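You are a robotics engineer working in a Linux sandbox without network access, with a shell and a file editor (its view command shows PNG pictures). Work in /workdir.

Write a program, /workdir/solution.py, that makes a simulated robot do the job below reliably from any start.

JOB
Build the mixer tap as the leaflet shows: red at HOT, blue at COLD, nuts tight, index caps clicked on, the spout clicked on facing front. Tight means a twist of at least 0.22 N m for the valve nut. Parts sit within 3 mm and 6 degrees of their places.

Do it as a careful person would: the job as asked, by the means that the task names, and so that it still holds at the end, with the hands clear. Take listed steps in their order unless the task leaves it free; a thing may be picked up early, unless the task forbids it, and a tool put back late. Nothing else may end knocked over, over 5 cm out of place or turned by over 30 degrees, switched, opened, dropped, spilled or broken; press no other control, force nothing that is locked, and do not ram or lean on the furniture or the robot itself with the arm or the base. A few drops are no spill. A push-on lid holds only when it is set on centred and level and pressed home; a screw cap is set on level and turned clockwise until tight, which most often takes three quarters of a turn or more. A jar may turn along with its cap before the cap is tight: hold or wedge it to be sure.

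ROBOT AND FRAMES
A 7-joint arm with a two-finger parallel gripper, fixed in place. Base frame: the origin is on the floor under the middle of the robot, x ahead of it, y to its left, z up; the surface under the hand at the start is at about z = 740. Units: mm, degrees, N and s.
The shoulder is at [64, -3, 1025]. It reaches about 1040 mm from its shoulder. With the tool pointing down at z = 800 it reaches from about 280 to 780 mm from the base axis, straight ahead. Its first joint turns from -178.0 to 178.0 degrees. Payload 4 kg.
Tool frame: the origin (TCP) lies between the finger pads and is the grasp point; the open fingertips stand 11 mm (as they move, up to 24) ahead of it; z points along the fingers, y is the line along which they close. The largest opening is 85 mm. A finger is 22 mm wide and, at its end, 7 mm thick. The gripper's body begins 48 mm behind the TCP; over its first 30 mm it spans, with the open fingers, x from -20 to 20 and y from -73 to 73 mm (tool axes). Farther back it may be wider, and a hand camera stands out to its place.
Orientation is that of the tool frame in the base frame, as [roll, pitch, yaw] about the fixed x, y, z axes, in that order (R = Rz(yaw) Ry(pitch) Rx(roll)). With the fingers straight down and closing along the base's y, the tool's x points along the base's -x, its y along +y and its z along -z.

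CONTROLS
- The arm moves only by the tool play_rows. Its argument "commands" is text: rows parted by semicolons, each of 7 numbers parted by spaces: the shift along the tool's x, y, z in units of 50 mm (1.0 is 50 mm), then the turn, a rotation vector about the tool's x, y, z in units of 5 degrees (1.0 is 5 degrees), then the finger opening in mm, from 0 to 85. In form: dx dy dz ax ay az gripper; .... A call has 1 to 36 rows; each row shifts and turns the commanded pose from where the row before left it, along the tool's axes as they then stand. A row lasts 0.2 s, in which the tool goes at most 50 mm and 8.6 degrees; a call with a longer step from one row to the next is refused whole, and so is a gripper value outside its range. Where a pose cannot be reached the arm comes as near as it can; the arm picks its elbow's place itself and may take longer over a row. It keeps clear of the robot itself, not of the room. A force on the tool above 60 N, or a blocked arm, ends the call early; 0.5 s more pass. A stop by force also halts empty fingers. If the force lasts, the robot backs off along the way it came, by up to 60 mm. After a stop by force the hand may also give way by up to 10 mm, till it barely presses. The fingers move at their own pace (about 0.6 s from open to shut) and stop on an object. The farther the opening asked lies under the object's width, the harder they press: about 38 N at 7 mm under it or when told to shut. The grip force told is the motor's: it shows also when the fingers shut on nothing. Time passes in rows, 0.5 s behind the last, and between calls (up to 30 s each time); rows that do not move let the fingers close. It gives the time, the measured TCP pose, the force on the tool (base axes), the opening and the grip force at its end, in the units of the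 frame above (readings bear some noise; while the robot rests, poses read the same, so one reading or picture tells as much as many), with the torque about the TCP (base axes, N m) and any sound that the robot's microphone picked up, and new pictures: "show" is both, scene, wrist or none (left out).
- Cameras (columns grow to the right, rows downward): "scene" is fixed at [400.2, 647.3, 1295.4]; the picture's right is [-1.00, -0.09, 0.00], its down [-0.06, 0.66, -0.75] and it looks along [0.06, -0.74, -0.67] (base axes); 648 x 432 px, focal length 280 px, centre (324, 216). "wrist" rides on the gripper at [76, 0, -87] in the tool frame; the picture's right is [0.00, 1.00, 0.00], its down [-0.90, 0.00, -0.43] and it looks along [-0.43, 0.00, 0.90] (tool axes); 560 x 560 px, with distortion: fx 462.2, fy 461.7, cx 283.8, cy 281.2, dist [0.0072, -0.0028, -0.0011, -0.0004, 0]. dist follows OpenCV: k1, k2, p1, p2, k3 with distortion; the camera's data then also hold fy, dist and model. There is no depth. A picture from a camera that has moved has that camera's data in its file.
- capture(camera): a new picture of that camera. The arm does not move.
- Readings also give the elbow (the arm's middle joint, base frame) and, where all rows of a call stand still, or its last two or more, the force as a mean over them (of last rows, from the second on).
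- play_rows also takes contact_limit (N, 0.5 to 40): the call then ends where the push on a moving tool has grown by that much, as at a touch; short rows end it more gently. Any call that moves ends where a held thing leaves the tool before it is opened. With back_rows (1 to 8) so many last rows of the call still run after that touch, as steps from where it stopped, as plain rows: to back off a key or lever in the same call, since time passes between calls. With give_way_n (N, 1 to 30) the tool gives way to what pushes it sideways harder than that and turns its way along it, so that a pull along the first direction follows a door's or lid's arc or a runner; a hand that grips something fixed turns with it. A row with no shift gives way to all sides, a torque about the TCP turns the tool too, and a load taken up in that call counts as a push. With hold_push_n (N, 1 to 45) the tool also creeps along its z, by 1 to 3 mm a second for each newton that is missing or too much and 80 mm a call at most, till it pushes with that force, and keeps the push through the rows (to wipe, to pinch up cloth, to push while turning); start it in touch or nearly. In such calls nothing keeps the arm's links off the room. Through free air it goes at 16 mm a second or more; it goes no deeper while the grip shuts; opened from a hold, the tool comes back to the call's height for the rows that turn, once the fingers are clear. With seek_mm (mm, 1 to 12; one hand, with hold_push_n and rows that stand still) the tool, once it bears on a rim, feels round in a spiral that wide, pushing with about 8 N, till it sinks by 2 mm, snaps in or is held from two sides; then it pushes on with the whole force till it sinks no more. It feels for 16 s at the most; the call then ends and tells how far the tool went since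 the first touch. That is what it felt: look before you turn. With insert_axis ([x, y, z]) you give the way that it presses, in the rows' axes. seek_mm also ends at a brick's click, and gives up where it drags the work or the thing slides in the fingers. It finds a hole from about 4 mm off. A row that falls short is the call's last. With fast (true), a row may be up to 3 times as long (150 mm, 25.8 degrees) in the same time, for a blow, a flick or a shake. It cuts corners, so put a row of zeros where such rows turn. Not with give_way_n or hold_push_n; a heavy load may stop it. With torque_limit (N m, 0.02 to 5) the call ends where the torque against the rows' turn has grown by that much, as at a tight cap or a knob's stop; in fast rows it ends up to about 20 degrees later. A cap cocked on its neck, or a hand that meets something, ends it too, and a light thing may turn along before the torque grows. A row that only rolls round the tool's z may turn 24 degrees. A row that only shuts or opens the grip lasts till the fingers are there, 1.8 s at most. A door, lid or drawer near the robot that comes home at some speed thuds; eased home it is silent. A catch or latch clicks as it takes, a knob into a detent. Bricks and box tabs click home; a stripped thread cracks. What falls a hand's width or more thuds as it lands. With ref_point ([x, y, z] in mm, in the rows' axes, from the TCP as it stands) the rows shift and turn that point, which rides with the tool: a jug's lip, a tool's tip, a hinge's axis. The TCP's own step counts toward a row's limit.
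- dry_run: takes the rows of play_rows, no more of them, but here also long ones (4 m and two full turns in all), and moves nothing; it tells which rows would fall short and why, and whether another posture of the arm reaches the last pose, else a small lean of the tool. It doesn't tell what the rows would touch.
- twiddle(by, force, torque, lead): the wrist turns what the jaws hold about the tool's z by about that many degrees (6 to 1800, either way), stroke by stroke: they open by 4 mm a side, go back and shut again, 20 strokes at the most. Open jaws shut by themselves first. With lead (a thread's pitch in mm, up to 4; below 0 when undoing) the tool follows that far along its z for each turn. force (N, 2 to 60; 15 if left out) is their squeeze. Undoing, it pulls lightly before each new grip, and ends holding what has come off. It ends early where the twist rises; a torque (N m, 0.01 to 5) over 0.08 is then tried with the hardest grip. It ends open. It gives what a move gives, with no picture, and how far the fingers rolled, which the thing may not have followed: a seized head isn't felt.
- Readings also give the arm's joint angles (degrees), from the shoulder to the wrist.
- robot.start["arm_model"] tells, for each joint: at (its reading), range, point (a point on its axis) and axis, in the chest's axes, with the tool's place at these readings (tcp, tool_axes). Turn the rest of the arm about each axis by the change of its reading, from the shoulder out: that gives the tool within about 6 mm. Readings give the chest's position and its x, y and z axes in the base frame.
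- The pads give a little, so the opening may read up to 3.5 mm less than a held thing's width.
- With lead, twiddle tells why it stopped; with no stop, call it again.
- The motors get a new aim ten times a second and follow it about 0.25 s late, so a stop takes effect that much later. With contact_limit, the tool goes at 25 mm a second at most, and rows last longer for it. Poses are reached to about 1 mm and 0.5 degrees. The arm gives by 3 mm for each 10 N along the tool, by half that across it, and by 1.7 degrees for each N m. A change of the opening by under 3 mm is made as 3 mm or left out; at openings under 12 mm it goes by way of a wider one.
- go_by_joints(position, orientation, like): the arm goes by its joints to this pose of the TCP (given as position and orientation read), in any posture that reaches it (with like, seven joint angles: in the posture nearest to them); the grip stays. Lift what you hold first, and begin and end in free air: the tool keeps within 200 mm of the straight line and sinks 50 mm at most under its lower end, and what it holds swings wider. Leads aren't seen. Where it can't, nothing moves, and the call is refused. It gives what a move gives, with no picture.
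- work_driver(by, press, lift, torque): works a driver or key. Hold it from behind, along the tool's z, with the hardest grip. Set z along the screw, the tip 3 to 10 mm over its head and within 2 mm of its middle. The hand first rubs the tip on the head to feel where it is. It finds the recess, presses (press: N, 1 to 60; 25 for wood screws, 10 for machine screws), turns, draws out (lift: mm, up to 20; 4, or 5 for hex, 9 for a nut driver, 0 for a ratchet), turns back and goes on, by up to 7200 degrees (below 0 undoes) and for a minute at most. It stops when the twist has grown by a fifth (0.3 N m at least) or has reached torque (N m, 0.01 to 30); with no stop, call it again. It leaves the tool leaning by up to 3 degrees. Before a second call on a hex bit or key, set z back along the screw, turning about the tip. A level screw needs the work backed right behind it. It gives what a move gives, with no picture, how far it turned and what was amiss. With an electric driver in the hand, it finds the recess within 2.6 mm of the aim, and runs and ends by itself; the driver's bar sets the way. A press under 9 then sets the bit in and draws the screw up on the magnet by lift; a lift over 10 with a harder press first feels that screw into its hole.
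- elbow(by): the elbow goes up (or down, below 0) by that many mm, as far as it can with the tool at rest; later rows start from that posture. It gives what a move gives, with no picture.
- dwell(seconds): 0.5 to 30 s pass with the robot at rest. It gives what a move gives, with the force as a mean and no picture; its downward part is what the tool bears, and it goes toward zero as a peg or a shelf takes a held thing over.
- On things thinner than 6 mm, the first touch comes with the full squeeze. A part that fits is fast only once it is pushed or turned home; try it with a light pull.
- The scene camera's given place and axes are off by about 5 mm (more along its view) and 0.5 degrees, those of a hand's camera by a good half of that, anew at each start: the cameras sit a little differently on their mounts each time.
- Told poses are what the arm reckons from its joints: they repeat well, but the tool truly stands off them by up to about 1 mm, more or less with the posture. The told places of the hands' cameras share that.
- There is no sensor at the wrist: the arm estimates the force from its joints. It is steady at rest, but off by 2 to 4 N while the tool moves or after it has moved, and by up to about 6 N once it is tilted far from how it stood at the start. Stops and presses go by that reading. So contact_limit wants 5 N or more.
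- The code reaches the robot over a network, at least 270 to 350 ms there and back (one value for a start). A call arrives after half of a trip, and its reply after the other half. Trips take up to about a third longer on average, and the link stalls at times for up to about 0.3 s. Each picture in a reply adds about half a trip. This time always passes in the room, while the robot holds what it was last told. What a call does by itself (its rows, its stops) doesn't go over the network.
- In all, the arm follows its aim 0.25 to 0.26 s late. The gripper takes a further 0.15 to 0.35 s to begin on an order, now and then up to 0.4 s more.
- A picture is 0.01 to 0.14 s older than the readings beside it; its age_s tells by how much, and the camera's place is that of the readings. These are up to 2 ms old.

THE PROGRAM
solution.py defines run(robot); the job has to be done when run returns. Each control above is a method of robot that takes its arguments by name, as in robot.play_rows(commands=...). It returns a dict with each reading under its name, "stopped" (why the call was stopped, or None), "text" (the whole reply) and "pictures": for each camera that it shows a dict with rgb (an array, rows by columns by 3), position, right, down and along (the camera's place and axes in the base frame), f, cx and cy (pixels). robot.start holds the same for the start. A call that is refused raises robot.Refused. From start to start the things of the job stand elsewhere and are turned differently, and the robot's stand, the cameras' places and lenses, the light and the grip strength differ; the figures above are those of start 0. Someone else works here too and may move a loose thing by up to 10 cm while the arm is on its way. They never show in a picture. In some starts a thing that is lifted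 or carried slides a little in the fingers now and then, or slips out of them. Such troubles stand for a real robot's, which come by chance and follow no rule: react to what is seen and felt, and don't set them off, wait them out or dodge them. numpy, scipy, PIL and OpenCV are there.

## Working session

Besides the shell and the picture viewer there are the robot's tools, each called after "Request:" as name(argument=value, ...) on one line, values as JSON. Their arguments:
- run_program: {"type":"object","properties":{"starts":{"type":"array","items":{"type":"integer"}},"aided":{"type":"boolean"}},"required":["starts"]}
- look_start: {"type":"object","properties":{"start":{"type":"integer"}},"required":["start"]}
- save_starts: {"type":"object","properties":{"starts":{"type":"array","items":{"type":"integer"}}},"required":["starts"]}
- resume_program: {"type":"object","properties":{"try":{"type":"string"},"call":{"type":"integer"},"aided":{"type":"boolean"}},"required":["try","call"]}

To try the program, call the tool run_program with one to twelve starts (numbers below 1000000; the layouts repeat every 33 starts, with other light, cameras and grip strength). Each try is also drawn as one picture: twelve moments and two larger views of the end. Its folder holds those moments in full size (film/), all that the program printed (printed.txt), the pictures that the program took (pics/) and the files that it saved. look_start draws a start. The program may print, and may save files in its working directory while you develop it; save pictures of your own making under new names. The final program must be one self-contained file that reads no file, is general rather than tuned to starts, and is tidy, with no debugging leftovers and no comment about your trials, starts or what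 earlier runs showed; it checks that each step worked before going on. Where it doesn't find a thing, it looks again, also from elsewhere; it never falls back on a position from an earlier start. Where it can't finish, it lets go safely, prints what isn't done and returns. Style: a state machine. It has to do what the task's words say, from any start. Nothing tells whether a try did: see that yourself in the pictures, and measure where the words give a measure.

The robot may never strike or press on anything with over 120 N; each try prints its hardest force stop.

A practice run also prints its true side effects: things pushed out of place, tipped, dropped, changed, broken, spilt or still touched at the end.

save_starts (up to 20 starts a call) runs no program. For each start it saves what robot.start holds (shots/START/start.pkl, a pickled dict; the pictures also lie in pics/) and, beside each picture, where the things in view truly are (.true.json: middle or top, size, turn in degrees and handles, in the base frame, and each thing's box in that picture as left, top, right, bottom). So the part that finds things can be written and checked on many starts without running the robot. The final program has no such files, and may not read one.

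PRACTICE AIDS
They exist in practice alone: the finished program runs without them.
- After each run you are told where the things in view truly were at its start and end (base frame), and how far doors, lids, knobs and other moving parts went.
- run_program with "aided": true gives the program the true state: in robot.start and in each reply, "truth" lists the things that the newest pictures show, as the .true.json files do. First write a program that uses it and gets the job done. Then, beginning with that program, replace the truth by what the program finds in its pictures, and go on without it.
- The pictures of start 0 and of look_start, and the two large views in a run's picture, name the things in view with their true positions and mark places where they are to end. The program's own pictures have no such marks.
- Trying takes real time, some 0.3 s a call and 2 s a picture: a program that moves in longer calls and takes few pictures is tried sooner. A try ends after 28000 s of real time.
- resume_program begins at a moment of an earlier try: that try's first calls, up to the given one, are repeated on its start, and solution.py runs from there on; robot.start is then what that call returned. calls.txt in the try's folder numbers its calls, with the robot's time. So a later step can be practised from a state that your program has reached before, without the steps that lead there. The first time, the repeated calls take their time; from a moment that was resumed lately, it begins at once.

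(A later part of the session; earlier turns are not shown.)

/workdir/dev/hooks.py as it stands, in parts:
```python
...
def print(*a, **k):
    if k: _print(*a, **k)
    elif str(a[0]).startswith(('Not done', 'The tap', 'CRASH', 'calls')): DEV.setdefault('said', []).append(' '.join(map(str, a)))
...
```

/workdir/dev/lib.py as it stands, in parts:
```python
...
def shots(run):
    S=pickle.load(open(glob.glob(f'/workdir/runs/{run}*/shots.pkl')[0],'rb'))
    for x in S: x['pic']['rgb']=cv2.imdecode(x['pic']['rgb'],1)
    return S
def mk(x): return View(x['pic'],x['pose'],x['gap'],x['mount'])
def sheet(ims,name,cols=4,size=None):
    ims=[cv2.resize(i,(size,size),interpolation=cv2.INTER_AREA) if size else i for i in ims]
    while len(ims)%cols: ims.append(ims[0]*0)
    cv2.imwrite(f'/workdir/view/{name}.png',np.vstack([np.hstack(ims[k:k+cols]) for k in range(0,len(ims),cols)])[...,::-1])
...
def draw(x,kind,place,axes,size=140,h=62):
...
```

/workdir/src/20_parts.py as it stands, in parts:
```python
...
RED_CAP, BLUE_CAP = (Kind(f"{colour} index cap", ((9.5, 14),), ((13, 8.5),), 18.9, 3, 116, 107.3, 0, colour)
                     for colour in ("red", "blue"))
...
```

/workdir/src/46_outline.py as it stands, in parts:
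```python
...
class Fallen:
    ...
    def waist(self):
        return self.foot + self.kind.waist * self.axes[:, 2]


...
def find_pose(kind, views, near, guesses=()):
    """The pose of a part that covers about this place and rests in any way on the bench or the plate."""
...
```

```bash
cd /workdir; cat src/50_plan.py
```

```text
# ---------------------------------------------------------------- choosing poses and paths

LOOK_BACK = 75.0        # the hand looks at a part from this far behind the grasp
LEANS = (0, 2, 5, -5, 8, -10, 12, -15, 16, 20, 25, 30, 35, 40, 45, 50)
LEAST_ROOM = 3.0
LOW_LEANS = (-41, 63)   # the hand's range of lean with the fingertips on the bench
SITES = [(x, y, 0) for x in range(-170, 191, 40) for y in range(-340, 341, 40)]
STRAIGHT = [np.zeros(3)]
SIDEWAYS = [about_z(angle) @ [length, 0, 0] for length in (20, 45) for angle in range(0, 360, 45)]
DRAGS = [about_z(angle) @ [length, 0, 0] for length in (30, 55, 80) for angle in range(0, 360, 15)]
IN_PLACE = np.zeros(3), np.eye(3)


@dataclass
class Hold:
    """How a part sits in the hand: its foot in the tool frame, and how the hand leans and heads while it is upright.

    The spout may also be held by its arch, where the tube has bent by some angle.
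    """
    kind: Kind
    lean: float
    foot: np.ndarray
    spin: float = 0.0
    bend: float = 0.0

    @classmethod
    def planned(cls, kind, lean):
        """The lowest corner of the fingertips stays at the kind's height, whatever the lean."""
        up = attitude(0, lean).T @ UP
        if kind is SPOUT:
            return cls(kind, lean, -kind.tips * up)
        back = 0 if kind is HANDLE else np.clip(lean / 3, -6, 6)
        on_axis = np.array([-back, 0, fingertip(kind.width)])
        return cls(kind, lean, on_axis - (kind.tips + (PAD_WIDTH / 2 - abs(back)) * abs(up[0])) * up)

    def pose(self, foot, heading):
        """The hand's pose that has the part standing upright on this foot."""
        rotation = attitude(heading, self.lean)
        return foot - rotation @ self.foot, rotation

    def tilts(self):
        """The tilts at which the hand can set the part on the bench, the least first.

        One that cannot stand on its edge is let go a little past that, to tip onto its foot.
        """
        edge = 78 if self.kind is HANDLE else 90
        tilts = (edge, -edge) if self.kind is SPOUT else (0, edge, -edge, 180)
        return [tilt for tilt in tilts if LOW_LEANS[0] <= wrap(self.lean - tilt) <= LOW_LEANS[1]]

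    def spheres(self):
        """The part as spheres in the tool frame."""
        chain = np.array([(x, y, z, radius) for x, y, radius, foot, top, *_ in part_blocks(self.kind)
                          for z in np.linspace(foot + min(radius, 12), max(top - radius, foot + 12), 4)], float)
        to_tool = about_x(-self.bend) @ attitude(self.spin, self.lean)
        return np.column_stack([self.foot + chain[:, :3] @ to_tool, chain[:, 3]])


@dataclass
class Access:
    """A way to a part: the hold, the hand's heading, and how far beside the part the hand comes down."""
    cost: float
    hold: Hold
    heading: float
    slide: np.ndarray


def backed(pose, distance):
    return pose[0] - distance * pose[1][:, 2], pose[1]


def lifted(pose, distance):
    return pose[0] + distance * UP, pose[1]


def balls(points, radius):
    return np.column_stack([points, np.full(len(points), radius)])


def crowding(room):
    """The cost of passing something this closely."""
    return 300 / np.clip(room, 0.5, 25)


def open_for(kind):
    return max(kind.width + 14, 30)


class Planner:
    """Chooses poses that the arm reaches and paths that keep clear of what stands on the bench."""

    def __init__(self, arm, world):
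        self.arm, self.world = arm, world

    def reaches(self, *poses):
        return all(self.arm.joints(pose) is not None for pose in poses)

    @staticmethod
    def sees(pose, point, blocks):
        """Whether no block hides a point from the hand's camera."""
        camera = pose[0] + pose[1] @ CAMERA_AT
        sight = np.linspace(camera, point + 30 * unit(camera - point), 16)
        return clearance([IN_PLACE], balls(sight, 9), blocks) > 0

    def view(self, target, distance, slant=0.0, heading=None):
        """A free pose whose camera looks at the target, as nearly `slant` degrees from straight down as it can."""
        heading = self.arm.azimuth(target) if heading is None else heading
        spheres, blocks = hand_spheres(85), self.world.blocks()
        for angle in sorted(range(-6, 45, 3), key=lambda angle: abs(angle - slant - 0.5)):
            rotation = attitude(heading, CAMERA_LEAN + angle)
            pose = target - distance * attitude(heading, angle)[:, 2] - rotation @ CAMERA_AT, rotation
            if self.reaches(pose) and clearance([pose], spheres, blocks) > 20:
                return pose
        return None

    def headings(self, hold, thing):
        """The headings from which a part can be gripped: a handle between its arms, the spout across its arch."""
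        if thing.kind is SPOUT:
            return [thing.yaw + hold.spin]
        if thing.kind is HANDLE:
            return thing.yaw + np.arange(45, 360, 90)
        return self.arm.azimuth(thing.place) + np.arange(-130, 131, 6.5)

    def gate(self, pose, slide):
        """Where the hand comes down before it slides to a pose."""
        return self.arm.eased((pose[0] + slide + 6 * UP, pose[1])) if slide.any() else pose

    def ends(self, access, place):
        """The poses on a way in: where the hand looks from, its gate, and where it grips."""
        pose = access.hold.pose(place, access.heading)
        gate = self.gate(pose, access.slide) or pose
        return self.arm.eased(backed(gate, LOOK_BACK)), gate, pose

    def access(self, hold, thing, slides=STRAIGHT, shun=()):
        """The best way for the open hand to a part and up again, or None. It shuns the given headings."""
        spheres, blocks = hand_spheres(open_for(hold.kind)), self.world.around(thing)
        arch = thing.blocks(part_blocks(SPOUT)[3:]) if thing.kind is SPOUT else None
        best = None
        for heading in self.headings(hold, thing):
            pose = hold.pose(thing.place, heading)
            most = clearance([pose], spheres, blocks) if self.reaches(pose) else -np.inf
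            aside = abs(wrap(heading - self.arm.azimuth(thing.place)))
            for slide in slides if most >= LEAST_ROOM else ():
                cost = 0.6 * abs(hold.lean) + 0.03 * aside + 0.3 * np.linalg.norm(slide)
                cost += sum(40 for other in shun if abs(wrap(heading - other)) < 50)
                if best and best.cost < cost + crowding(most):
                    continue
                gate = self.gate(pose, slide)
                look, high = (gate and self.arm.eased(move(gate, LOOK_BACK)) for move in (backed, lifted))
                if not (look and high):
                    continue
                room = clearance(line(gate, pose, 10) + line(gate, look, 12) + line(gate, high, 12), spheres, blocks)
                if arch is not None:
                    room = min(room, clearance(line(look, pose, 10), spheres, arch))
                cost += crowding(room) + 30 * (not self.sees(look, thing.place + hold.kind.height * UP, blocks))
                if room >= LEAST_ROOM and (not best or cost < best.cost):
                    best = Access(cost, hold, heading, slide)
        return best

    def placing(self, hold, station):
        """The best way to set a held part on its place, or None."""
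        return self.access(hold, self.world.seated(hold.kind, station))

    def grasp(self, part, station):
        """The best grasp from which the part can also be fitted, or None.

        Where something overhangs the part, the hand comes down beside it and slides in.
        """
        best = None
        for slides in (STRAIGHT, SIDEWAYS):
            for lean in LEANS:
                if best and best.cost < 0.6 * abs(lean) + 17 + 20 * (slides is SIDEWAYS):
                    break
                taking = self.access(Hold.planned(part.kind, lean), part, slides)
                if taking and (not best or taking.cost < best.cost) and self.placing(taking.hold, station):
                    best = taking
        return best

    @staticmethod
    def grips(part):
        """The grips on a fallen part in which the hand points well down: lean, spin, bend, place and rotation."""
        spout = part.kind is SPOUT
        level = bearing(part.axes[2]) if part.tilt % 180 > 5 else 0
        spins = {SPOUT: (0, 180), HANDLE: (0, 90, 180, 270)}.get(part.kind, level + np.arange(0, 360, 15))
        for bend, spin, lean in itertools.product(range(0, 181 if spout else 1, 30), spins, range(-180, 180, 3)):
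            rotation = part.axes @ about_x(-bend) @ attitude(spin, lean)
            if (rotation[2, 2] < -np.cos(np.radians(LOW_LEANS[1])) and abs(rotation[2, 1]) < 0.45 + 0.2 * spout
                    and (not spout or 50 <= abs(lean) <= 130)):
                yield lean, spin * spout, bend, part.foot + part.axes @ on_arch(bend) if bend else part.waist, rotation

    def strokes(self, hold, part):
        """How often a part has yet to be picked up, after this hold, before it is the right way up.

        The spout is fitted straight away if it lay flat, so that its pose in the hand is well known.
        """
        if part.kind is SPOUT and not hold.bend and abs(part.axes[2, 0]) > 0.999 and self.placing(hold, "middle"):
            return 0
        return min((round(abs(tilt) / 90) for tilt in hold.tilts()), default=9)

    def pick(self, part):
        """The grip on a fallen part that does most to right it: the strokes left, the hold and the pose; or None."""
        kind, best = part.kind, None
        blocks = np.vstack([self.world.blocks(), column(0, 0, 1500, BENCH)])
        shut, opened = hand_spheres(kind.girth), hand_spheres(kind.girth + 14)
        for lean, spin, bend, place, rotation in self.grips(part):
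            for depth in (9, 6, 3, 1, -1):
                pose = place + (depth - fingertip(kind.girth)) * rotation[:, 2], rotation
                back = self.reaches(pose) and self.arm.eased(backed(pose, LOOK_BACK))
                if not back:
                    break
                if clearance([pose], shut, blocks) < 1.8:
                    continue
                room = clearance(line(back, pose, 15) + [lifted(pose, 20)], opened, blocks[:-1])
                hold = Hold(kind, lean, rotation.T @ (part.foot - pose[0]), spin, bend)
                cost = crowding(room) - 6 * depth + 60 * abs(rotation[2, 1]) + 20 * rotation[2, 2]
                cost += sum(0.25 * abs(wrap(lean - tilt) - 10) for tilt in hold.tilts()[:1])
                if room >= 1.5 and (not best or cost < best[0]):
                    strokes = self.strokes(hold, part)
                    cost += strokes * (40 if kind is SPOUT else 1000)
                    if strokes < 9 and (not best or cost < best[0]):
                        best = cost, strokes, hold, pose
                break
        return best and best[1:]

    def drag(self, part):
        """How the shut fingertips can draw a part into the open: their pose on its top and the shift; or None."""
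        blocks, shut = self.world.blocks(), hand_spheres(0)
        spots = balls(part.spots, 0)
        top = at_height(part.waist, max(spot[2] for spot in spots if apart(spot, part.waist) < 26))
        least = min(clearance([IN_PLACE], spots, blocks), 3) - 1

        def openness(shift):
            funnel = np.array([(*(top + shift + height * UP), 25 + 0.3 * height) for height in range(0, 250, 25)])
            beyond = abs(apart(top + shift, self.arm.shoulder) - 550) - 170
            return clearance([IN_PLACE], funnel, blocks) - max(beyond, 0) - 0.1 * np.linalg.norm(shift)

        slants = [turn(about_z(side) @ [slant, 0, 0]) for slant in (0, 10, 20, 30, 40, 50)
                  for side in range(0, 360 if slant else 1, 30)]
        poses = [(top - r @ [*np.clip(-30 * r[2, :2], [-9, -5], [9, 5]), fingertip(0)], r) for slant in slants
                 for r in (slant @ attitude(self.arm.azimuth(top) + aside) for aside in range(-150, 151, 30))]
        poses = [pose for pose in poses if self.reaches(pose, backed(pose, 50))
                 and clearance(line(backed(pose, 50), lifted(pose, -6), 10), shut, blocks) > 2]
        for shift in sorted(DRAGS, key=openness, reverse=True):
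            if clearance(line(IN_PLACE, (shift, np.eye(3)), 5), spots, blocks) >= least:
                for pose in poses[:40]:
                    end = pose[0] + shift, pose[1]
                    path = line(pose, end, 8) + line(end, backed(end, 50), 10)
                    if self.reaches(end, path[-1]) and clearance(path, shut, blocks) > 2:
                        return pose, shift
        return None

    def site(self, hold, near, station):
        """A free place to set a held part down, from which it can be taken further: its rest and the hand's pose."""
        kind, blocks = hold.kind, self.world.blocks()
        spheres = np.vstack([hand_spheres(kind.girth + 14), hold.spheres()])
        spots = sorted(self.world.tap.point(SITES), key=lambda spot: apart(spot, near))
        for tilt, spot, aside in itertools.product(hold.tilts(), spots, (0, 45, -45, 90, -90)):
            heading = self.arm.azimuth(spot) + aside
            rest = Fallen(kind, np.zeros(3), about_z(heading) @ about_y(tilt) @ about_z(-hold.spin) @ about_x(hold.bend))
            rest.foot = spot - at_height(rest.waist, rest.spots[:, 2].min())
            rotation = attitude(heading, hold.lean - tilt)
            pose = rest.foot - rotation @ hold.foot, rotation
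            poses = [pose, lifted(pose, 50), backed(pose, 50)]
            if not self.reaches(*poses) or clearance(poses, spheres, blocks) < 25:
                continue
            if tilt == 0 and self.grasp(Thing(spot, heading, kind), station):
                return rest, pose
            again = tilt and self.pick(rest)
            if again and (again[0] < round(abs(tilt) / 90) or kind is HANDLE and tilt != 180):
                return rest, pose
        raise Trouble("there is no free place to set it down")

    def route(self, start, joints, goal, spheres, straight=False):
        """The lowest clear way: straight up to one pose, across to another, straight down.

        The way across is that of the joints or, if asked for and the joints can follow, a straight one.
        Returns its poses and whether it is straight.
        """
        blocks = self.world.blocks()
        lofty = np.vstack([blocks, column(0, 0, 1500, BENCH + RED_VALVE.height)])
        least = min(3, clearance([start, goal], spheres, blocks) - 1)
        for least, height in itertools.product((least, least - 15), np.r_[0, BENCH + np.arange(100, 421, 15)]):
            up, down = (pose if pose[0][2] >= height else self.arm.eased(lifted(pose, height - pose[0][2]))
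                        for pose in (start, goal))
            if up is None or down is None:
                continue
            across = [up] + line(up, down, 6, 2.5)
            direct = straight and self.reaches(*across) and np.abs(
                np.diff([self.arm.joints(pose) for pose in across], axis=0)).max() < 12
            if not direct:
                across = self.arm.swing(up, joints if up is start else self.arm.joints(up),
                                        down, self.arm.joints(down))
            if (clearance(across, spheres, lofty) >= 14
                    and clearance(line(start, up, 12) + line(down, goal, 12), spheres, blocks) >= least):
                return across, direct
        raise Trouble("there is no clear way for the hand")

    def nut_stroke(self, foot):
        """The heading at which a clockwise stroke on a nut begins, and the stroke's length."""
        hold, spheres = Hold.planned(NUT, 0), hand_spheres(NUT.width + 12)
        blocks = self.world.around(Thing(foot, 0, NUT))
        offsets = np.arange(135, -136, -15)
        poses = [hold.pose(foot, self.arm.azimuth(foot) + offset) for offset in offsets]
        free = [self.reaches(pose, lifted(pose, 60)) and clearance([pose], spheres, blocks) > 6 for pose in poses]
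        runs = [(n, -abs(offsets[i] + offsets[i + n]), i) for n in range(3, 13) for i in range(len(offsets) - n)
                if all(free[i:i + n + 1])]
        if not runs:
            raise Trouble("there is no room to turn the nut")
        n, _, first = max(runs)
        return self.arm.azimuth(foot) + offsets[first], 15 * n
```

```bash
cd /workdir; sed -n 1,270p src/60_job.py
```

```text
# ---------------------------------------------------------------- the job

TOUCH = 10.0            # N at which a part that is being fitted has met something
BUMP = 14.0             # N at which the moving hand has met something
MOST_PUSH = 32.0        # N on a part that has to click
MOST_SETBACKS = 12      # in one step
SURVEY_HEIGHT = 450.0
SURVEY_SPOTS = [(-130, y) for y in (330, 110, -110, -330)] + [(150, y) for y in (-330, -110, 110, 330)]
# Poses from which the camera is calibrated on the tap: x, y, height, heading and lean in the plate's frame.
CALIBRATION_POSES = [(-60, 0, 190, 0, 40), (0, 0, 210, 0, 0), (0, 0, 210, 95, 0), (0, 90, 160, 90, 0),
                     (0, 0, 210, -95, 0), (0, -90, 160, -90, 0)]


class Job:
    """The state machine. Each state is a method that returns the next state, or None at the end."""

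    def __init__(self, robot):
        self.robot = robot
        self.hand, self.arm, self.world = Hand(robot), Kinematics(robot.start), World()
        self.planner = Planner(self.arm, self.world)
        self.mount = np.zeros(6)
        self.outlooks = []      # the poses from which the bench is surveyed
        self.views = []         # what they showed at first
        self.suspects = []      # where a lost part may be, and how it seems to lie
        self.todo = list(STEPS)
        self.setbacks = 0
        self.part = None        # the part of the present step, where it last stood
        self.access = None      # the hand's way to it
        self.hold = None        # how it sits in the hand, while it does
        self.tight = False      # whether it is a nut that has been tightened

    @property
    def kind(self):
        return self.todo[0][0]

    @property
    def station(self):
        return self.todo[0][1]

    def run(self):
        state = self.seek_tap
        while state:
            try:
                state = state()
            except (Dropped, Trouble, self.robot.Refused) as problem:
                state = self.setback(problem)
        for kind, station in self.todo:
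            print(f"Not done: {kind.name} ({station})")

    def count_setback(self, problem):
        print(f"{self.kind.name} ({self.station}): {problem}" if self.todo else problem)
        self.setbacks += 1

    def setback(self, problem):
        """Chooses the state in which to go on after something went wrong."""
        self.count_setback(problem)
        self.suspects = []
        if isinstance(problem, Dropped) and self.hold:
            over_its_place = apart(self.foot(), self.world.station(self.station)) < 12
            self.hold = None
            if over_its_place:
                self.count_in()
        if self.setbacks > MOST_SETBACKS + 3:
            return self.let_go
        return self.set_down if self.hold else self.withdraw

    def count_in(self):
        self.part = self.world.seated(self.kind, self.station)
        self.world.fitted.append(self.part)

    # ------------------------------------------------------------ moving and looking

    def guarded(self, pose, step=10.0, rest=1):
        if self.hand.move(pose, step, rest, contact_limit=BUMP):
            raise Trouble("the hand met something")

    def travel(self, goal):
        """Goes to a pose over whatever stands on the bench."""
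        hand = self.hand
        if goal is None:
            raise Trouble("the place is out of reach")
        if apart3(hand.aim, goal) < 3 and np.linalg.norm(turn_vector(hand.aim[1].T @ goal[1])) < 2:
            return
        spheres = np.vstack([hand_spheres(hand.gap)] + ([self.hold.spheres()] if self.hold else []))
        across, straight = self.planner.route(hand.aim, hand.joints, goal, spheres,
                                              bool(self.hold) and self.hold.kind is SPOUT)
        if apart3(across[0], hand.aim) > 1:
            self.guarded(across[0])
        if hand.play(across[1:]) if straight else hand.swing(across, self.arm.joints(across[-1])):
            raise Trouble("the arm was stopped on its way")
        if apart3(hand.aim, goal) > 1:
            self.guarded(goal, rest=2)

    def look(self, pose=None):
        if pose is not None:
            self.travel(pose)
        picture = self.robot.capture(camera="wrist")["pictures"]["wrist"]
        return View(picture, self.hand.pose, self.hand.gap, self.mount)

    def look_down(self, spots, height=SURVEY_HEIGHT, slant=0.0):
        """Views of these spots on the bench, as far as the arm reaches."""
        self.hand.grip(85)
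        poses = [self.planner.view(spot, height, slant) for spot in spots]
        return [self.look(pose) for pose in poses if pose]

    def look_closely(self, part):
        """Unhindered views of a part from up to four sides; along its axis where it lies on its side."""
        planner, middle = self.planner, part.spots.mean(0)
        blocks = self.world.blocks(without=Thing(part.foot, 0, part.kind))
        facing = self.arm.azimuth(middle)
        first = bearing(part.axes[:, 2]) if 30 < part.tilt < 150 else facing + 40
        distance = 400 if part.kind is SPOUT else 260
        poses = []
        for heading in sorted(first + np.arange(0, 360, 90), key=lambda heading: wrap(heading - facing)):
            tries = [planner.view(middle, distance + back, slant, heading + aside)
                     for back, slant in ((0, 27), (60, 12)) for aside in (0, 30, -30)]
            poses += [pose for pose in tries if pose and planner.sees(pose, middle, blocks)][:1]
        if len(poses) < 2:
            poses += [planner.view(middle, distance + 80, slant) for slant in (0, 30)]
        self.hand.grip(85)
        return [self.look(pose) for pose in poses if pose]

    def look_at_stand(self):
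        """The spout, if it is on its stand."""
        stand = self.world.stand
        views = self.look_down([stand.point([0, ARCH, 0])], 420, 20)
        return views and spout_on_stand(views, stand)

    def foot(self):
        """Where the held part's foot is."""
        position, rotation = self.hand.pose
        return position + rotation @ self.hold.foot

    # ------------------------------------------------------------ states: getting to know the bench

    def seek_tap(self):
        """Sweeps over the bench, first towards the robot's front, till two sockets show the tap's labels."""
        start, sockets = self.arm.azimuth(self.robot.start["position"]), []
        for radius, swing in itertools.product((560, 700, 630), (0, -20, -40, -60, -80, -100, 20, 40, 60, 80)):
            spot = self.arm.shoulder + about_z(start + swing * np.copysign(1, start)) @ [radius, 0, 0]
            for view in self.look_down([at_height(spot, BENCH)], 480, 18):
                for socket in find_sockets(view):
                    for tap in [plate_between(socket, other) for other in sockets
                                if abs(apart(socket, other) - 2 * SOCKET_Y) < 8]:
                        for side in [hot_side(closer, tap) for closer in self.look_down([tap.place], 480, 18)]:
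                            if side:
                                self.world.tap, self.world.hot_side = tap, side
                                return self.survey
                    sockets.append(socket)
        print("The tap was not found.")
        return None

    def survey(self):
        """Photographs the bench round the tap and finds the tall things in the arm's way."""
        world = self.world
        self.outlooks = [pose for x, y in SURVEY_SPOTS
                         if (pose := self.planner.view(world.tap.point([x, y, 0]), SURVEY_HEIGHT))]
        self.views = [self.look(pose) for pose in self.outlooks]
        world.leaflet = find_leaflet(self.views, world.tap)
        for spot in ((125, -60, 0), (125, 60, 0), (125, -180, 0), (125, 180, 0)):
            world.stand = world.stand or find_stand(self.look_down([world.tap.point(spot)], 420, 20), world.tap)
        if not world.stand:
            raise Trouble("the spout's stand was not found")
        world.loose = [world.stand]
        return self.calibrate

    def calibrate(self):
        """Measures the tap and the camera's mount from all round, then lists the loose parts."""
        world = self.world
        poses = [(world.tap.point(pose[:3]), attitude(world.tap.yaw + pose[3], pose[4])) for pose in CALIBRATION_POSES]
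        views = [self.look(pose) for pose in poses if self.planner.reaches(pose)]
        mount, tap, share = calibrate(views + self.views[1:3], world.tap)
        if share < 0.5:
            raise Trouble("the tap does not match its pictures")
        self.mount, world.tap = mount, tap
        for view in self.views:
            view.remount(mount)
        world.take_stock(self.views)
        world.upright = [part.place for part in world.loose]
        return self.choose

    # ------------------------------------------------------------ states: one part

    def choose(self):
        """Chooses the part for the present step, and how to grip it."""
        parts = [part for part in self.world.loose if part.kind is self.kind]
        ways = [(access, part) for part in parts
                if self.world.trusts(part) and (access := self.planner.grasp(part, self.station))]
        if ways:
            self.access, self.part = min(ways, key=lambda way: way[0].cost - 30 * min(way[1].score, SURE))
            return self.approach
        self.suspects = [Fallen.like(part) for part in parts]
        return self.examine if parts else self.search

    def approach(self):
        """Goes to the part and measures its place from close by."""
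        part = self.part
        on_stand = self.look_at_stand() if self.kind is SPOUT else None
        self.hand.grip(open_for(self.kind))
        view = self.look(self.planner.ends(self.access, part.place)[0])
        seen = on_stand if self.kind is SPOUT else find_again(view, part)
        if not seen:
            raise Trouble("it is not where it was seen")
        part.place, part.yaw = seen.place, seen.yaw
        self.world.notice(view, 150)
        self.access.heading = min(self.planner.headings(self.access.hold, part),
                                  key=lambda heading: abs(wrap(heading - self.access.heading)))
        return self.grasp

    def grasp(self):
        hand, planned = self.hand, self.access.hold
        _, gate, pose = self.planner.ends(self.access, self.part.place)
        self.guarded(backed(gate, 0.6 * LOOK_BACK))
        self.guarded(gate)
        if self.access.slide.any():
            self.guarded(pose)
        hand.grip(0)
        if abs(hand.gap - self.kind.width) > 2.5:
            raise Trouble(f"the fingers closed to {hand.gap:.0f} mm, not on it")
        position, rotation = hand.pose
        foot = planned.foot if self.kind is HANDLE else rotation.T @ (self.part.place - position) * [1, 0, 1]
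        self.hold = Hold(self.kind, planned.lean, foot)
        self.world.clear_spot(self.kind, self.part.place)
        hand.move(gate, 6, 0)
        hand.move(self.arm.eased(lifted(gate, 45)), 8)
        return self.carry

    def carry(self):
        """Brings the part over its place on the tap."""
        self.access = self.planner.placing(self.hold, self.station)
        if not self.access:
            raise Trouble("its place is out of reach")
        above = self.world.station(self.station, self.world.top(self.station) + 16)
        self.travel(self.hold.pose(above, self.access.heading))
        return self.fit

    def fit(self):
        """Lowers the part till it rests; where it sticks at the rim, the hand feels for the way in.

        A spout that was picked up from the bench is only set on loosely, to be aimed before it clicks.
        """
        hand, kind = self.hand, self.kind
        hand.snapped = False
        loosely = isinstance(self.part, Fallen)
        bottom = self.hold.pose(self.world.station(self.station, kind.seat + (5 if loosely else -10)),
                                self.access.heading)
        for _ in range(3):
            hand.shift((bottom[0] - hand.aim[0]) * UP, 2, 0, contact_limit=TOUCH)
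            if hand.snapped or self.foot()[2] - BENCH < kind.entry - 4:
                return self.press if kind is SPOUT and not loosely else self.release
            hand.seek()
        raise Trouble("it does not go on")

    def press(self):
        """Pushes the spout down till it clicks."""
        if not self.push_home():
            raise Trouble("it does not click")
        return self.release

    def push_home(self):
        hand = self.hand
        for _ in range(9):
            if hand.snapped or hand.force[2] > MOST_PUSH:
                break
            hand.shift(-3 * UP, 1.5)
        return hand.snapped

    def release(self):
```

```bash
cd /workdir; sed -n 271,520p src/60_job.py; cat dev/hooks.py dev/inject.py dev/lib.py
```

```text
        hand = self.hand
        hand.unload()
        hand.grip(open_for(self.kind))
        self.hold, self.tight = None, False
        self.count_in()
        hand.move(self.arm.eased(backed(hand.aim, LOOK_BACK)), 10, 2)
        return {NUT: self.tighten, SPOUT: self.check_spout}.get(self.kind, self.check)

    def check(self):
        """Feels with the fingertips how high the part sits. A cap that has not clicked is pressed home."""
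        hand, kind, part = self.hand, self.kind, self.part
        self.access = self.planner.access(Hold.planned(kind, 0), part)
        if not self.access:
            raise Trouble("there is no room to feel it")
        above, _, (_, rotation) = self.planner.ends(self.access, part.place)
        self.travel(above)
        hand.grip(kind.straddle)
        seated = part.point([0, 0, kind.height + fingertip(kind.straddle) - NUT_TRAVEL * (kind is NUT)])
        if not hand.move((seated + 12 * UP, rotation), 10, 0, contact_limit=TOUCH):
            hand.move((seated - 14 * UP, rotation), 2, 0, contact_limit=TOUCH)
        clicked = not kind.clicks or hand.pose[0][2] > seated[2] - 2.5 and self.push_home()
        excess = hand.pose[0][2] - seated[2]
        hand.move(above, 10)
        if abs(excess) < 2.5 and clicked:
            return self.tighten if kind is NUT and not self.tight else self.advance
        self.count_setback(f"its top is felt {excess:+.0f} mm off its place" if clicked else "it does not click")
        if kind is NUT and 0 < excess < NUT_TRAVEL + 2:
            return self.tighten
        self.world.fitted.remove(part)
        if excess < -2.5:
            return self.search
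        part.place[2] += excess
        hand.grip(open_for(kind))
        return self.grasp

    def check_spout(self):
        """Looks whether the spout is on and faces the front. If it is still loose, it is aimed and pushed home."""
        hand, part = self.hand, self.part
        hand.grip(85)
        poses = [self.planner.view(part.point([0, ARCH, 80]), 330, 30, self.world.tap.yaw + side) for side in (-50, 50)]
        views = [self.look(pose) for pose in poses if pose] or self.look_down([part.place], 400, 20)
        seen = fit_upright(spout_outline(), views, [Thing(part.place, yaw) for yaw in range(0, 360, 3)], (0.7, 1.5, 2))
        if seen.score < 0.04:
            self.world.fitted.remove(part)
            raise Trouble("it is not on the tap")
        error = wrap(seen.yaw - self.world.seated(SPOUT, self.station).yaw)
        if hand.snapped:
            if abs(error) < 6:
                return self.advance
            self.count_setback(f"it is locked {error:+.0f} degrees off the front")
            return self.finish
        part.yaw = seen.yaw
        self.access = self.planner.grasp(part, self.station)
        if not self.access:
            raise Trouble("there is no room to push it home")
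        above, _, pose = self.planner.ends(self.access, part.place)
        hand.grip(open_for(SPOUT))
        self.travel(above)
        self.guarded(pose)
        hand.grip(0)
        hand.play([self.access.hold.pose(part.place, seen.yaw - share * error) for share in np.linspace(0, 1, 32)])
        if not self.push_home():
            raise Trouble("it does not click")
        self.world.fitted.remove(part)
        return self.release

    def tighten(self):
        """Turns the nut down stroke by stroke, till two strokes in a row end at the tight twist."""
        hand, hold = self.hand, Hold.planned(NUT, 0)
        first, length = self.planner.nut_stroke(self.part.place)

        def pose(turned, heading):
            return hold.pose(self.part.place - min(NUT_PITCH * turned / 360, NUT_TRAVEL) * UP, heading)

        hand.grip(open_for(NUT))
        self.travel(lifted(pose(0, first), 60))
        self.guarded(pose(0, first))
        turned, stops = 0.0, 0
        while stops < 2:
            hand.grip(0)
            if abs(hand.gap - NUT.width) > 2.5 or turned > 2500:
                raise Trouble("it does not screw down")
            stopped = hand.play([pose(turned + angle, first - angle) for angle in range(15, length + 1, 15)],
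                                torque_limit=NUT_TORQUE)
            stroke = wrap(first - length / 2 - bearing(hand.aim[1][:, 0])) + length / 2
            turned += stroke
            stops = 0 if not stopped else stops + 1 if stroke < 45 else 1
            hand.grip(open_for(NUT))
            hand.move(pose(turned, first - stroke), 6, 0)
            if stops < 2:
                hand.play([pose(turned, first - angle) for angle in np.linspace(stroke, 0, int(stroke / 20) + 2)[1:]])
                hand.trim()
        self.tight = True
        hand.move(lifted(hand.aim, LOOK_BACK), 10)
        return self.check

    def advance(self):
        self.todo.pop(0)
        self.setbacks, self.part, self.hand.snapped = 0, None, False
        return self.choose if self.todo else self.finish

    # ------------------------------------------------------------ states: a part that has moved or fallen

    def search(self):
        """Photographs the bench again and lists what has changed there and may be the part."""
        world = self.world
        world.loose = [part for part in world.loose if part.kind is not SPOUT or self.kind is not SPOUT]
        if self.kind is SPOUT and self.look_at_stand():
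            world.loose.append(world.stand)
            world.upright.append(world.stand.place)
            return self.choose
        self.hand.grip(85)
        views = [self.look(pose) for pose in self.outlooks]
        spots = world.tap.point([(x, y, 0) for x, y in SURVEY_SPOTS]) + about_z(100 * self.setbacks) @ [45, 0, 0]
        world.take_stock(views + (self.look_down(spots) if self.setbacks % 3 == 2 else []))
        grid = world.tap.point(np.stack(np.meshgrid(np.arange(-400, 421, 3), np.arange(-600, 601, 3), [10]), -1)[:, :, 0])
        poses = []
        for place in find_changes(views, self.views, grid)[:6]:
            seeing = [view for view in views if view.sample(view.clear, view.project(place))]
            poses += [find_pose(self.kind, sorted(seeing, key=lambda view: apart(view.position, place))[:3], place)
                      ] if seeing else []
        self.suspects = sorted((pose for pose in poses if pose.score > 0.02), key=lambda pose: -pose.score)[:3]
        self.suspects += [Fallen.like(part) for part in world.loose if part.kind is self.kind]
        return self.examine

    def examine(self):
        """Looks closely at where the part may be, to learn whether it is there and how it lies."""
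        world, kind = self.world, self.kind
        if not self.suspects:
            raise Trouble("it is nowhere to be seen")
        guess = self.suspects.pop(0)
        views = self.look_closely(guess)
        part = views and find_pose(kind, views, guess.waist, [(guess.foot, guess.axes)])
        if not part or part.score < 0.04:
            world.loose = [other for other in world.loose if other.kind is not kind or apart(other.place, guess.foot) > 6]
            return self.examine
        if kind is RING and part.tilt > 90:
            part = part.flipped()
        world.clear_spot(kind, part.spots)
        standing = Thing(at_height(part.foot, BENCH), bearing(part.axes[:, 0]), kind, 1.0)
        if part.tilt < 6 and part.foot[2] < BENCH + 5 and self.planner.grasp(standing, self.station):
            world.loose.append(standing)
            world.upright.append(standing.place)
            return self.choose
        self.count_setback(f"it lies at a tilt of {part.tilt:.0f} degrees")
        self.part = part
        return self.pick_up

    def pick_up(self):
        """Grips a fallen part at a lean from which it can be turned towards upright."""
        hand, kind = self.hand, self.kind
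        grip = self.planner.pick(self.part)
        if not grip:
            return self.drag
        strokes, hold, pose = grip
        hand.grip(kind.girth + 14)
        self.travel(self.arm.eased(backed(pose, LOOK_BACK)))
        self.guarded(backed(pose, 0.5 * LOOK_BACK))
        if hand.move(pose, 5, 1, contact_limit=TOUCH):
            if apart3(hand.pose, pose) > 5:
                raise Trouble("the hand met something")
            hand.unload()
        hand.grip(0)
        if abs(hand.gap - kind.girth) > 3:
            raise Trouble(f"the fingers closed to {hand.gap:.0f} mm, not on it")
        position, rotation = hand.pose
        self.hold = hold
        hold.foot[::2] = (rotation.T @ (self.part.foot - position))[::2]
        hand.move(self.arm.eased(lifted(hand.aim, 45)) or lifted(hand.aim, 45), 6)
        return self.carry if kind is SPOUT and not strokes else self.set_down

    def drag(self):
        """Draws a part out of a tight spot, with the shut fingertips resting lightly on it."""
        hand, way = self.hand, self.planner.drag(self.part)
        if not way:
            raise Trouble("the fingers cannot get at it")
        pose, shift = way
        hand.grip(0)
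        self.travel(backed(pose, 50))
        self.guarded(backed(pose, 12))
        if not hand.move(lifted(pose, 4), 2, 0, contact_limit=TOUCH):
            hand.shift(-16 * UP, 2, 0, contact_limit=TOUCH)
        hand.move((hand.pose[0] - 1.5 * UP, pose[1]), 2)
        hand.shift(shift, 4, contact_limit=BUMP)
        hand.move(backed(hand.aim, 50), 10)
        self.part.foot = self.part.foot + shift
        self.suspects = [self.part]
        return self.withdraw

    def set_down(self):
        """Sets the held part on a free place, as nearly upright as the hand can, or back on the spout's stand."""
        hand, hold, stand = self.hand, self.hold, self.world.stand
        if self.part is stand:
            self.suspects, pose = [], hold.pose(stand.place, stand.yaw)
        else:
            rest, pose = self.planner.site(hold, self.foot(), self.station)
            self.suspects = [rest]
        self.travel(lifted(pose, 45))
        hand.move(lifted(pose, -8), 2, 0, contact_limit=TOUCH)
        hand.unload()
        return self.withdraw

    # ------------------------------------------------------------ states: setbacks and the end

    def withdraw(self):
        """Opens the hand and backs it off, to try the step anew or to give up."""
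        hand = self.hand
        hand.grip(hand.gap + 14 * bool(hand.opening == 0))
        self.hold = None
        if hand.pose[0][2] < BENCH + 200:
            hand.move(self.arm.eased(backed(hand.aim, 50)) or backed(hand.aim, 50), 10)
        if self.setbacks > MOST_SETBACKS or not self.todo:
            return self.finish
        if not self.world.upright and not self.world.fitted:
            return self.survey if self.world.tap else self.seek_tap
        if any(part is self.part for part in self.world.fitted):
            return self.check_spout if self.kind is SPOUT else self.check
        return self.examine if self.suspects else self.search

    def let_go(self):
        """The last resort: lowers whatever the hand holds till it touches, opens and rises."""
        hand = self.hand
        try:
            if self.hold:
                hand.move((at_height(hand.aim[0], BENCH), hand.aim[1]), 4, 0, contact_limit=TOUCH)
            hand.grip(hand.gap + 14)
            hand.move(backed(hand.aim, LOOK_BACK), 10, contact_limit=BUMP)
        except (Dropped, self.robot.Refused) as problem:
            print(problem)
        return None

    def finish(self):
        """Leaves the hand well clear of the tap."""
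        if self.world.tap:
            self.travel(self.planner.view(self.world.tap.place, SURVEY_HEIGHT, 15))
        return None


def run(robot):
    Job(robot).run()


# ---- development only: logging
import pickle, sys, time, traceback
LOG = open('log.txt', 'w'); SHOTS = []; DEV = dict(extra=True, state='')
def dlog(*a):
    print(*a, file=LOG); LOG.flush()
_print = print
def print(*a, **k):
    if k: _print(*a, **k)
    elif str(a[0]).startswith(('Not done', 'The tap', 'CRASH', 'calls')): DEV.setdefault('said', []).append(' '.join(map(str, a)))
def r1(x): return np.round(np.asarray(x, float), 1).tolist()
class Spy:
    def __init__(s, robot):
        s.r = robot; s.start = robot.start; s.Refused = robot.Refused; s.n = 0; s.job = None; s.T = {}
    def __getattr__(s, name):
        def call(**k):
            try: r = getattr(s.r, name)(**k)
            except s.r.Refused as e:
                dlog('REFUSED', name, e); raise
            s.n += 1
            if name == 'capture':
                j = s.job; pic = r['pictures'][k['camera']]
                SHOTS.append(dict(n=s.n, state=DEV['state'], step=13 - len(j.todo), pic={a: (cv2.imencode('.jpg', b, [1, 98])[1] if a == 'rgb' else b) for a, b in pic.items()}, cam=k['camera'], pose=j.hand.pose, gap=j.hand.gap, mount=j.mount, tap=j.world.tap and (j.world.tap.place, j.world.tap.yaw), truth=r.get('truth'), hold=j.hold and (j.hold.lean, j.hold.foot)))
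                s.truth = r.get('truth') or []
                for t in s.truth:
                    old = s.T.setdefault(t['name'], [])
                    if not any(np.linalg.norm(np.subtract(o['centre'], t['centre'])) < 1.5 and abs(o['tilt'] - t['tilt']) < 3 for o in old):
                        if len(j.todo) < 13 or DEV['state'] not in ('seek_tap', 'survey', 'calibrate'): dlog('      TRUE', t['name'], t['centre'], 'yaw', t['yaw'], 'tilt', t['tilt'], t['foot_top_z'])
                        old.append(t)
                dlog('   #%d capture %d' % (s.n, len(SHOTS) - 1))
            else:
                extra = [l for l in r['text'].split('\n') if not l.startswith(('time', 'position', 'orientation', 'ft_force', 'wrist_torque', 'finger_gap', 'grasp_force', 'joint', 'elbow', 'chest', 'mean force'))]
                dlog('   #%d %s t%.0f' % (s.n, name[:4], r['time']), {a: b for a, b in k.items() if a not in ('commands', 'like', 'position', 'orientation')} or '', 'aim', r1(s.job.hand.aim[0]) if name == 'play_rows' else r1(k.get('position', 0)), 'at', r['position'], r['orientation'], 'F', r['ft_force'], 'T', r['wrist_torque'], 'g', r['finger_gap'], 'q3 %.0f' % r['joint angles'][2], ' | '.join(extra)[:300].replace("the force on the tool changed by as much as was asked; the commanded pose now lies on the row's line, as far along as the tool got", 'TOUCH'))
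            return r
        return call
def spy_state(name):
    f = getattr(Job, name)
    def g(self, *a):
        DEV['state'] = name
        dlog(name.upper(), self.todo[0][0].name + ' ' + self.todo[0][1] if self.todo else '', *a, *(['part', r1(self.part.place), 'yaw %.0f' % self.part.yaw, 'lean', self.access.hold.lean, 'head %.0f' % self.access.heading] if name in ('approach', 'grasp') else []))
        if DEV['extra'] and name in ('carry', 'fit'):
            self.hand.play([self.hand.aim] * 1); self.robot.capture(camera='wrist')
            t = min([t for t in self.robot.truth if t['name'].endswith(self.kind.name)], key=lambda t: apart(t['centre'], self.foot()), default=None)
            if t and self.kind is not SPOUT:
                R = about_z(bearing(self.hand.pose[1][:, 0]))
                dlog('   INHAND', name, self.kind.name, r1((np.array(t['centre']) - self.foot() - UP * t['size'][2] / 2) @ R), 'tilt', t['tilt'], 'gap', self.hand.gap)
        if name == 'calibrate' or name == 'choose' and len(self.todo) == 13: dlog('   tap', r1(self.world.tap.place), round(self.world.tap.yaw, 2), r1(self.mount), [(p.kind.name, r1(p.place[:2]), round(p.score, 2)) for p in self.world.loose])
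        if DEV['extra'] and name in ('setback',) and isinstance(a[0], Dropped):
            self.robot.capture(camera='wrist'); self.robot.capture(camera='scene')
        if name == 'pick_up': dlog('   fallen', r1(self.part.waist), 'axis', np.round(self.part.axes[:, 2], 2).tolist(), 'S %.2f' % self.part.score)
        if name == 'examine': dlog('   suspects', [(r1(p.waist), round(p.tilt), round(float(p.score), 2)) for p in self.suspects])
        if name == 'set_down': dlog('   hold lean', self.hold.lean, r1(self.hold.foot), self.hold.tilts())
        if name == 'carry' and 'inject' in globals(): inject(self)
        return f(self, *a)
    setattr(Job, name, g)
for _n in [n for n, f in list(vars(Job).items()) if callable(f) and n not in ('__init__', 'run', 'guarded', 'travel', 'look', 'look_down', 'foot', 'look_closely', 'look_at_stand', 'count_in', 'push_home')]: spy_state(_n)
def run(robot):
    spy = Spy(robot); job = spy.job = Job(spy); DEV['extra'] = 'truth' in robot.start; t0 = time.time()
    try: job.run()
    except Exception: traceback.print_exc(file=LOG); print('CRASH', traceback.format_exc()[-300:])
    finally:
        LOG.flush(); pickle.dump(SHOTS, open('shots.pkl', 'wb')); print('calls', spy.n, 'sim', job.hand.reading['time'], 'real', round(time.time() - t0)); _print(DEV['said'][0], len(DEV['said']) - 1, DEV['said'][-1])

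# ---- experiment: let parts go on their way, to practise the recovery
INJECT = dict(done=set(), rng=None)
def inject(job):
    step = 13 - len(job.todo); hand = job.hand
    if INJECT['rng'] is None: INJECT['rng'] = np.random.default_rng(int(np.asarray(job.robot.start['pictures']['wrist']['rgb'], float).sum()))
    rng = INJECT['rng']
    if step in INJECT['done']: return
    INJECT['done'].add(step)
    if rng.random() > CHANCE.get(job.kind.name.split()[-1], 0.4): return
    t = rng.uniform(0.0, 0.8) ** 1.5; goal = (1 - t) * job.foot() + t * job.world.station(job.station)
    goal[2] = BENCH + rng.uniform(55, 150)
    spheres = np.vstack([hand_spheres(70), job.hold.spheres()])
    pose = job.hold.pose(goal, job.access.heading)
    lean = turn([*rng.normal(0, 18 if job.kind is not SPOUT else 3, 2), 0])
    for up in range(0, 200, 10):
        p = job.arm.eased((pose[0] + up * UP, lean @ pose[1]))
        if p and clearance([p], spheres, job.world.blocks()) > 12: break
    else: return
    job.travel(p); hand.grip(job.kind.width + 14); hand.play([hand.aim] * 6)
    dlog('INJECT', job.kind.name, r1(job.foot()))
    raise Dropped('it was let go')
CHANCE = dict(valve=0.25, nut=0.3, shroud=0.3, handle=0.3, cap=0.45, ring=0.4, collar=0.3, spout=1)
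import sys,glob,pickle,time
exec(''.join(open(f).read() for f in sorted(glob.glob('/workdir/src/[1-5]*.py'))))
def shots(run):
    S=pickle.load(open(glob.glob(f'/workdir/runs/{run}*/shots.pkl')[0],'rb'))
    for x in S: x['pic']['rgb']=cv2.imdecode(x['pic']['rgb'],1)
    return S
def mk(x): return View(x['pic'],x['pose'],x['gap'],x['mount'])
def sheet(ims,name,cols=4,size=None):
    ims=[cv2.resize(i,(size,size),interpolation=cv2.INTER_AREA) if size else i for i in ims]
    while len(ims)%cols: ims.append(ims[0]*0)
    cv2.imwrite(f'/workdir/view/{name}.png',np.vstack([np.hstack(ims[k:k+cols]) for k in range(0,len(ims),cols)])[...,::-1])
KINDS={k.name:k for k in SMALL_KINDS+[SPOUT]}
def cases(runs=('023_start76','023_start78','023_start83','023_start84','023_start85','023_start86','023_start87')):
    out=[]
    for r in runs:
        last=None
        for x in shots(r):
            if isinstance(x['state'],tuple):
                if last!=x['state']: out.append(dict(run=r,kind=KINDS[x['state'][1]],t=x['state'][2],shots=[]))
                last=x['state']; out[-1]['shots'].append(x)
    return out
def draw(x,kind,place,axes,size=140,h=62):
    v=mk(x); T=np.array(outline(kind),float); eye=(v.position-place)@axes; rays=T[:,:3]-eye
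    P=T[:,:3]+T[:,13:14]*unit(np.cross(T[:,3:6],rays)); vis=np.maximum(T[:,6:9]@unit(eye),T[:,9:12]@unit(eye))>T[:,12]
    px=v.project(P@axes.T+place); c=px.mean(0)
    if kind is SPOUT: h=170
    k=size/(2*h); im=cv2.warpAffine(x['pic']['rgb'],np.array([[k,0,size/2-k*c[0]],[0,k,size/2-k*c[1]]]),(size,size),flags=cv2.INTER_CUBIC)
    for q in ((px-c)*k+size/2)[vis&(T[:,14]==0)]: cv2.circle(im,tuple(np.round(q*16).astype(int).tolist()),10,(0,255,0),-1,cv2.LINE_AA,4)
    return im
```

```bash
cd /workdir; cat dev/rec.sh; grep -n -E "INJECT|SETBACK|COUNT_SETBACK|fallen|suspects|hold lean|TRUE.*cap" runs/027_start115/log.txt | cut -c1-190 | awk 'NR>=1' | tail -60
```

```text
#!/bin/bash
# the setbacks of a run, with the true places that changed just before:  rec.sh RUN LINES [KIND]
for d in /workdir/runs/$1*; do echo "== $(basename $d)"; awk -v k="$3" '/^(CHOOSE|ADVANCE)/{on=($0 ~ k)} !on{next} /TRUE/{if($0 ~ k) t=$0; next} /^(INJECT|COUNT_SETBACK|Traceback|   fallen|   hold lean|DRAG|FIT)/{ if(t!="" && $0 ~ /fallen|COUNT|FIT/){print t; t=""} print}' $d/log.txt | grep -v "lies at a tilt" | sed -E 's/COUNT_SETBACK/ SB/; s/^ *TRUE/   T/; s/(red |blue |valve |cross |bearing |swan neck |index )+//; s/ (hot|cold|middle)//' | cut -c1-110 | uniq -c | sed 's/^ *1 //' | head -${2:-40}; done
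689:   suspects [([470.3, 168.5, 746.6], 0, 0.0)]
693:      TRUE red index cap [472.0, 164.0, 747.0] yaw 134.0 tilt 0 [740.0, 754.0]
718:      TRUE red index cap [472.0, 163.0, 792.0] yaw 135.0 tilt 0 [785.0, 799.0]
725:      TRUE red index cap [600.0, 159.0, 878.0] yaw 123.0 tilt 1 [871.0, 886.0]
744:      TRUE red index cap [600.0, 160.0, 855.0] yaw 123.0 tilt 0 [847.0, 862.0]
754:      TRUE blue index cap [580.0, -159.0, 792.0] yaw -85.0 tilt 0 [785.0, 800.0]
762:INJECT blue index cap [585.6, -159.5, 799.4]
763:SETBACK blue index cap cold it was let go
764:      TRUE blue index cap [629.0, -149.0, 747.0] yaw -23.0 tilt 180 [740.0, 755.0]
767:COUNT_SETBACK blue index cap cold it was let go
790:   suspects [([627.7, -150.1, 747.7], 167, 0.15), ([782.5, 144.9, 747.7], 152, 0.14), ([731.2, 246.7, 744.5], 180, 0.04)]
804:COUNT_SETBACK blue index cap cold it lies at a tilt of 180 degrees
806:   fallen [629.0, -150.7, 744.6] axis [-0.0, 0.0, -1.0] S 0.13
814:   hold lean -171 [0.8, -0.0, 16.3] [180]
824:   suspects [([629.8, -151.7, 745.6], 180, 0.0)]
828:      TRUE blue index cap [629.0, -151.0, 747.0] yaw 32.0 tilt 180 [740.0, 755.0]
839:COUNT_SETBACK blue index cap cold it lies at a tilt of 180 degrees
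841:   fallen [628.3, -152.7, 744.6] axis [0.0, 0.0, -1.0] S 0.13
849:   hold lean -171 [0.8, 0.0, 16.4] [180]
859:   suspects [([629.8, -151.7, 745.6], 180, 0.0)]
863:      TRUE blue index cap [631.0, -151.0, 747.0] yaw -37.0 tilt 180 [740.0, 755.0]
874:COUNT_SETBACK blue index cap cold it lies at a tilt of 180 degrees
876:   fallen [630.7, -153.1, 744.6] axis [-0.0, -0.0, -1.0] S 0.13
882:SETBACK blue index cap cold the fingers closed to 0 mm, not on it
883:COUNT_SETBACK blue index cap cold the fingers closed to 0 mm, not on it
895:      TRUE blue index cap [546.0, -197.0, 747.0] yaw -38.0 tilt 180 [740.0, 755.0]
925:   suspects [([545.5, -197.8, 746.9], 180, 0.17), ([782.7, 144.8, 747.6], 154, 0.16), ([730.8, 246.5, 744.5], 180, 0.04)]
939:COUNT_SETBACK blue index cap cold it lies at a tilt of 180 degrees
941:   fallen [544.8, -198.5, 744.9] axis [-0.0, 0.0, -1.0] S 0.13
949:   hold lean -180 [0.1, -0.0, 14.6] [180]
959:   suspects [([549.8, -191.6, 745.6], 180, 0.0)]
963:      TRUE blue index cap [550.0, -191.0, 747.0] yaw -27.0 tilt 180 [740.0, 755.0]
974:COUNT_SETBACK blue index cap cold it lies at a tilt of 180 degrees
976:   fallen [549.4, -192.4, 744.5] axis [-0.0, 0.0, -1.0] S 0.14
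985:   hold lean -171 [1.4, 0.0, 16.5] [180]
995:   suspects [([549.8, -191.6, 745.6], 180, 0.0)]
1009:COUNT_SETBACK blue index cap cold it lies at a tilt of 180 degrees
1011:   fallen [549.0, -192.5, 745.0] axis [-0.0, 0.0, -1.0] S 0.13
1019:   hold lean -180 [-0.1, -0.0, 13.9] [180]
1029:   suspects [([549.8, -191.6, 745.6], 180, 0.0)]
1043:COUNT_SETBACK blue index cap cold it lies at a tilt of 180 degrees
1045:   fallen [549.5, -192.6, 744.5] axis [-0.0, -0.0, -1.0] S 0.14
1054:   hold lean -171 [1.1, -0.0, 16.5] [180]
1064:   suspects [([549.8, -191.6, 745.6], 180, 0.0)]
1078:COUNT_SETBACK blue index cap cold it lies at a tilt of 180 degrees
1080:   fallen [550.0, -192.7, 744.7] axis [0.0, -0.0, -1.0] S 0.13
1089:   hold lean -171 [1.3, 0.0, 16.0] [180]
1099:   suspects [([549.8, -191.6, 745.6], 180, 0.0)]
1103:      TRUE blue index cap [548.0, -191.0, 747.0] yaw 40.0 tilt 180 [740.0, 755.0]
1114:COUNT_SETBACK blue index cap cold it lies at a tilt of 180 degrees
1116:   fallen [547.4, -192.8, 744.9] axis [0.0, 0.0, -1.0] S 0.13
1124:   hold lean -180 [0.2, -0.0, 13.9] [180]
1134:   suspects [([549.8, -191.6, 745.6], 180, 0.0)]
1148:COUNT_SETBACK blue index cap cold it lies at a tilt of 180 degrees
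1150:   fallen [548.4, -192.4, 745.0] axis [-0.0, -0.0, -1.0] S 0.13
1158:   hold lean -180 [0.1, 0.0, 14.0] [180]
1168:   suspects [([549.8, -191.6, 745.6], 180, 0.0)]
1182:COUNT_SETBACK blue index cap cold it lies at a tilt of 180 degrees
1184:   fallen [550.6, -193.1, 745.2] axis [0.0, -0.0, -1.0] S 0.13
1193:   hold lean 153 [-3.3, -0.0, 19.1] [90, 180]
```

```bash
cd /workdir; cat > dev/t17.py <<'E'
exec(open('/workdir/dev/lib.py').read())
def groups(r,st):
    S=[x for x in shots(r) if x['step']==st]; out=[]; last=-9
    for x in S:
        if x['state']=='examine':
            if x['n']-last>4 or len(out[-1])==4: out.append([])
            out[-1].append(x); last=x['n']
    return out
if __name__=='__main__':
  ims=[]
  for r,st,kind,gs in (('027_start116',8,RED_CAP,(0,)),('027_start115',9,BLUE_CAP,(0,3)),('027_start119',9,BLUE_CAP,(0,1))):
    G=groups(r,st); print([len(g) for g in G])
    for k in gs:
        g=G[k]; t=[t for x in g for t in x['truth'] if t['name']==kind.name][0]; print(t['centre'],t['tilt'],t['yaw'],t['size'])
        views=[mk(x) for x in g]
        p=find_pose(kind,views,np.array(t['centre'],float)); print(p.waist.round(1),p.tilt,p.score)
        ims+=[draw(x,kind,p.foot,p.axes,260,32) for x in g]+[np.zeros((260,260,3),np.uint8)]*(4-len(g))
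  sheet(ims,'s',4)
E
python dev/t17.py
```

```text
[4, 4, 4, 4, 3, 4, 4, 4, 4, 4, 4, 4]
[441.0, 63.0, 749.0] 86 -80.0 [19.0, 19.0, 14.0]
[441.8  64.2 748. ] 0.0 0.10283075
[2, 2, 2, 2, 2, 2, 2, 2, 2, 2, 2, 2, 2, 2, 2, 2, 2, 2, 2, 2, 2, 2]
[629.0, -149.0, 747.0] 180 -23.0 [19.0, 19.0, 14.0]
[ 630.6 -151.3  750.1] 166.35488062240032 0.15614375
[629.0, -151.0, 747.0] 180 32.0 [19.0, 19.0, 14.0]
[ 627.3 -150.6  745.4] 179.99999879258172 0.1677043
[1, 1, 1, 1, 2, 2, 2, 1, 1, 2]
[763.0, 341.0, 749.0] 86 60.0 [19.0, 19.0, 14.0]
[763.1 342.6 750.1] 88.74839693976872 0.13189131
[763.0, 341.0, 749.0] 86 60.0 [19.0, 19.0, 14.0]
[772.3 334.6 749.2] 91.13943869231029 0.15403892
```

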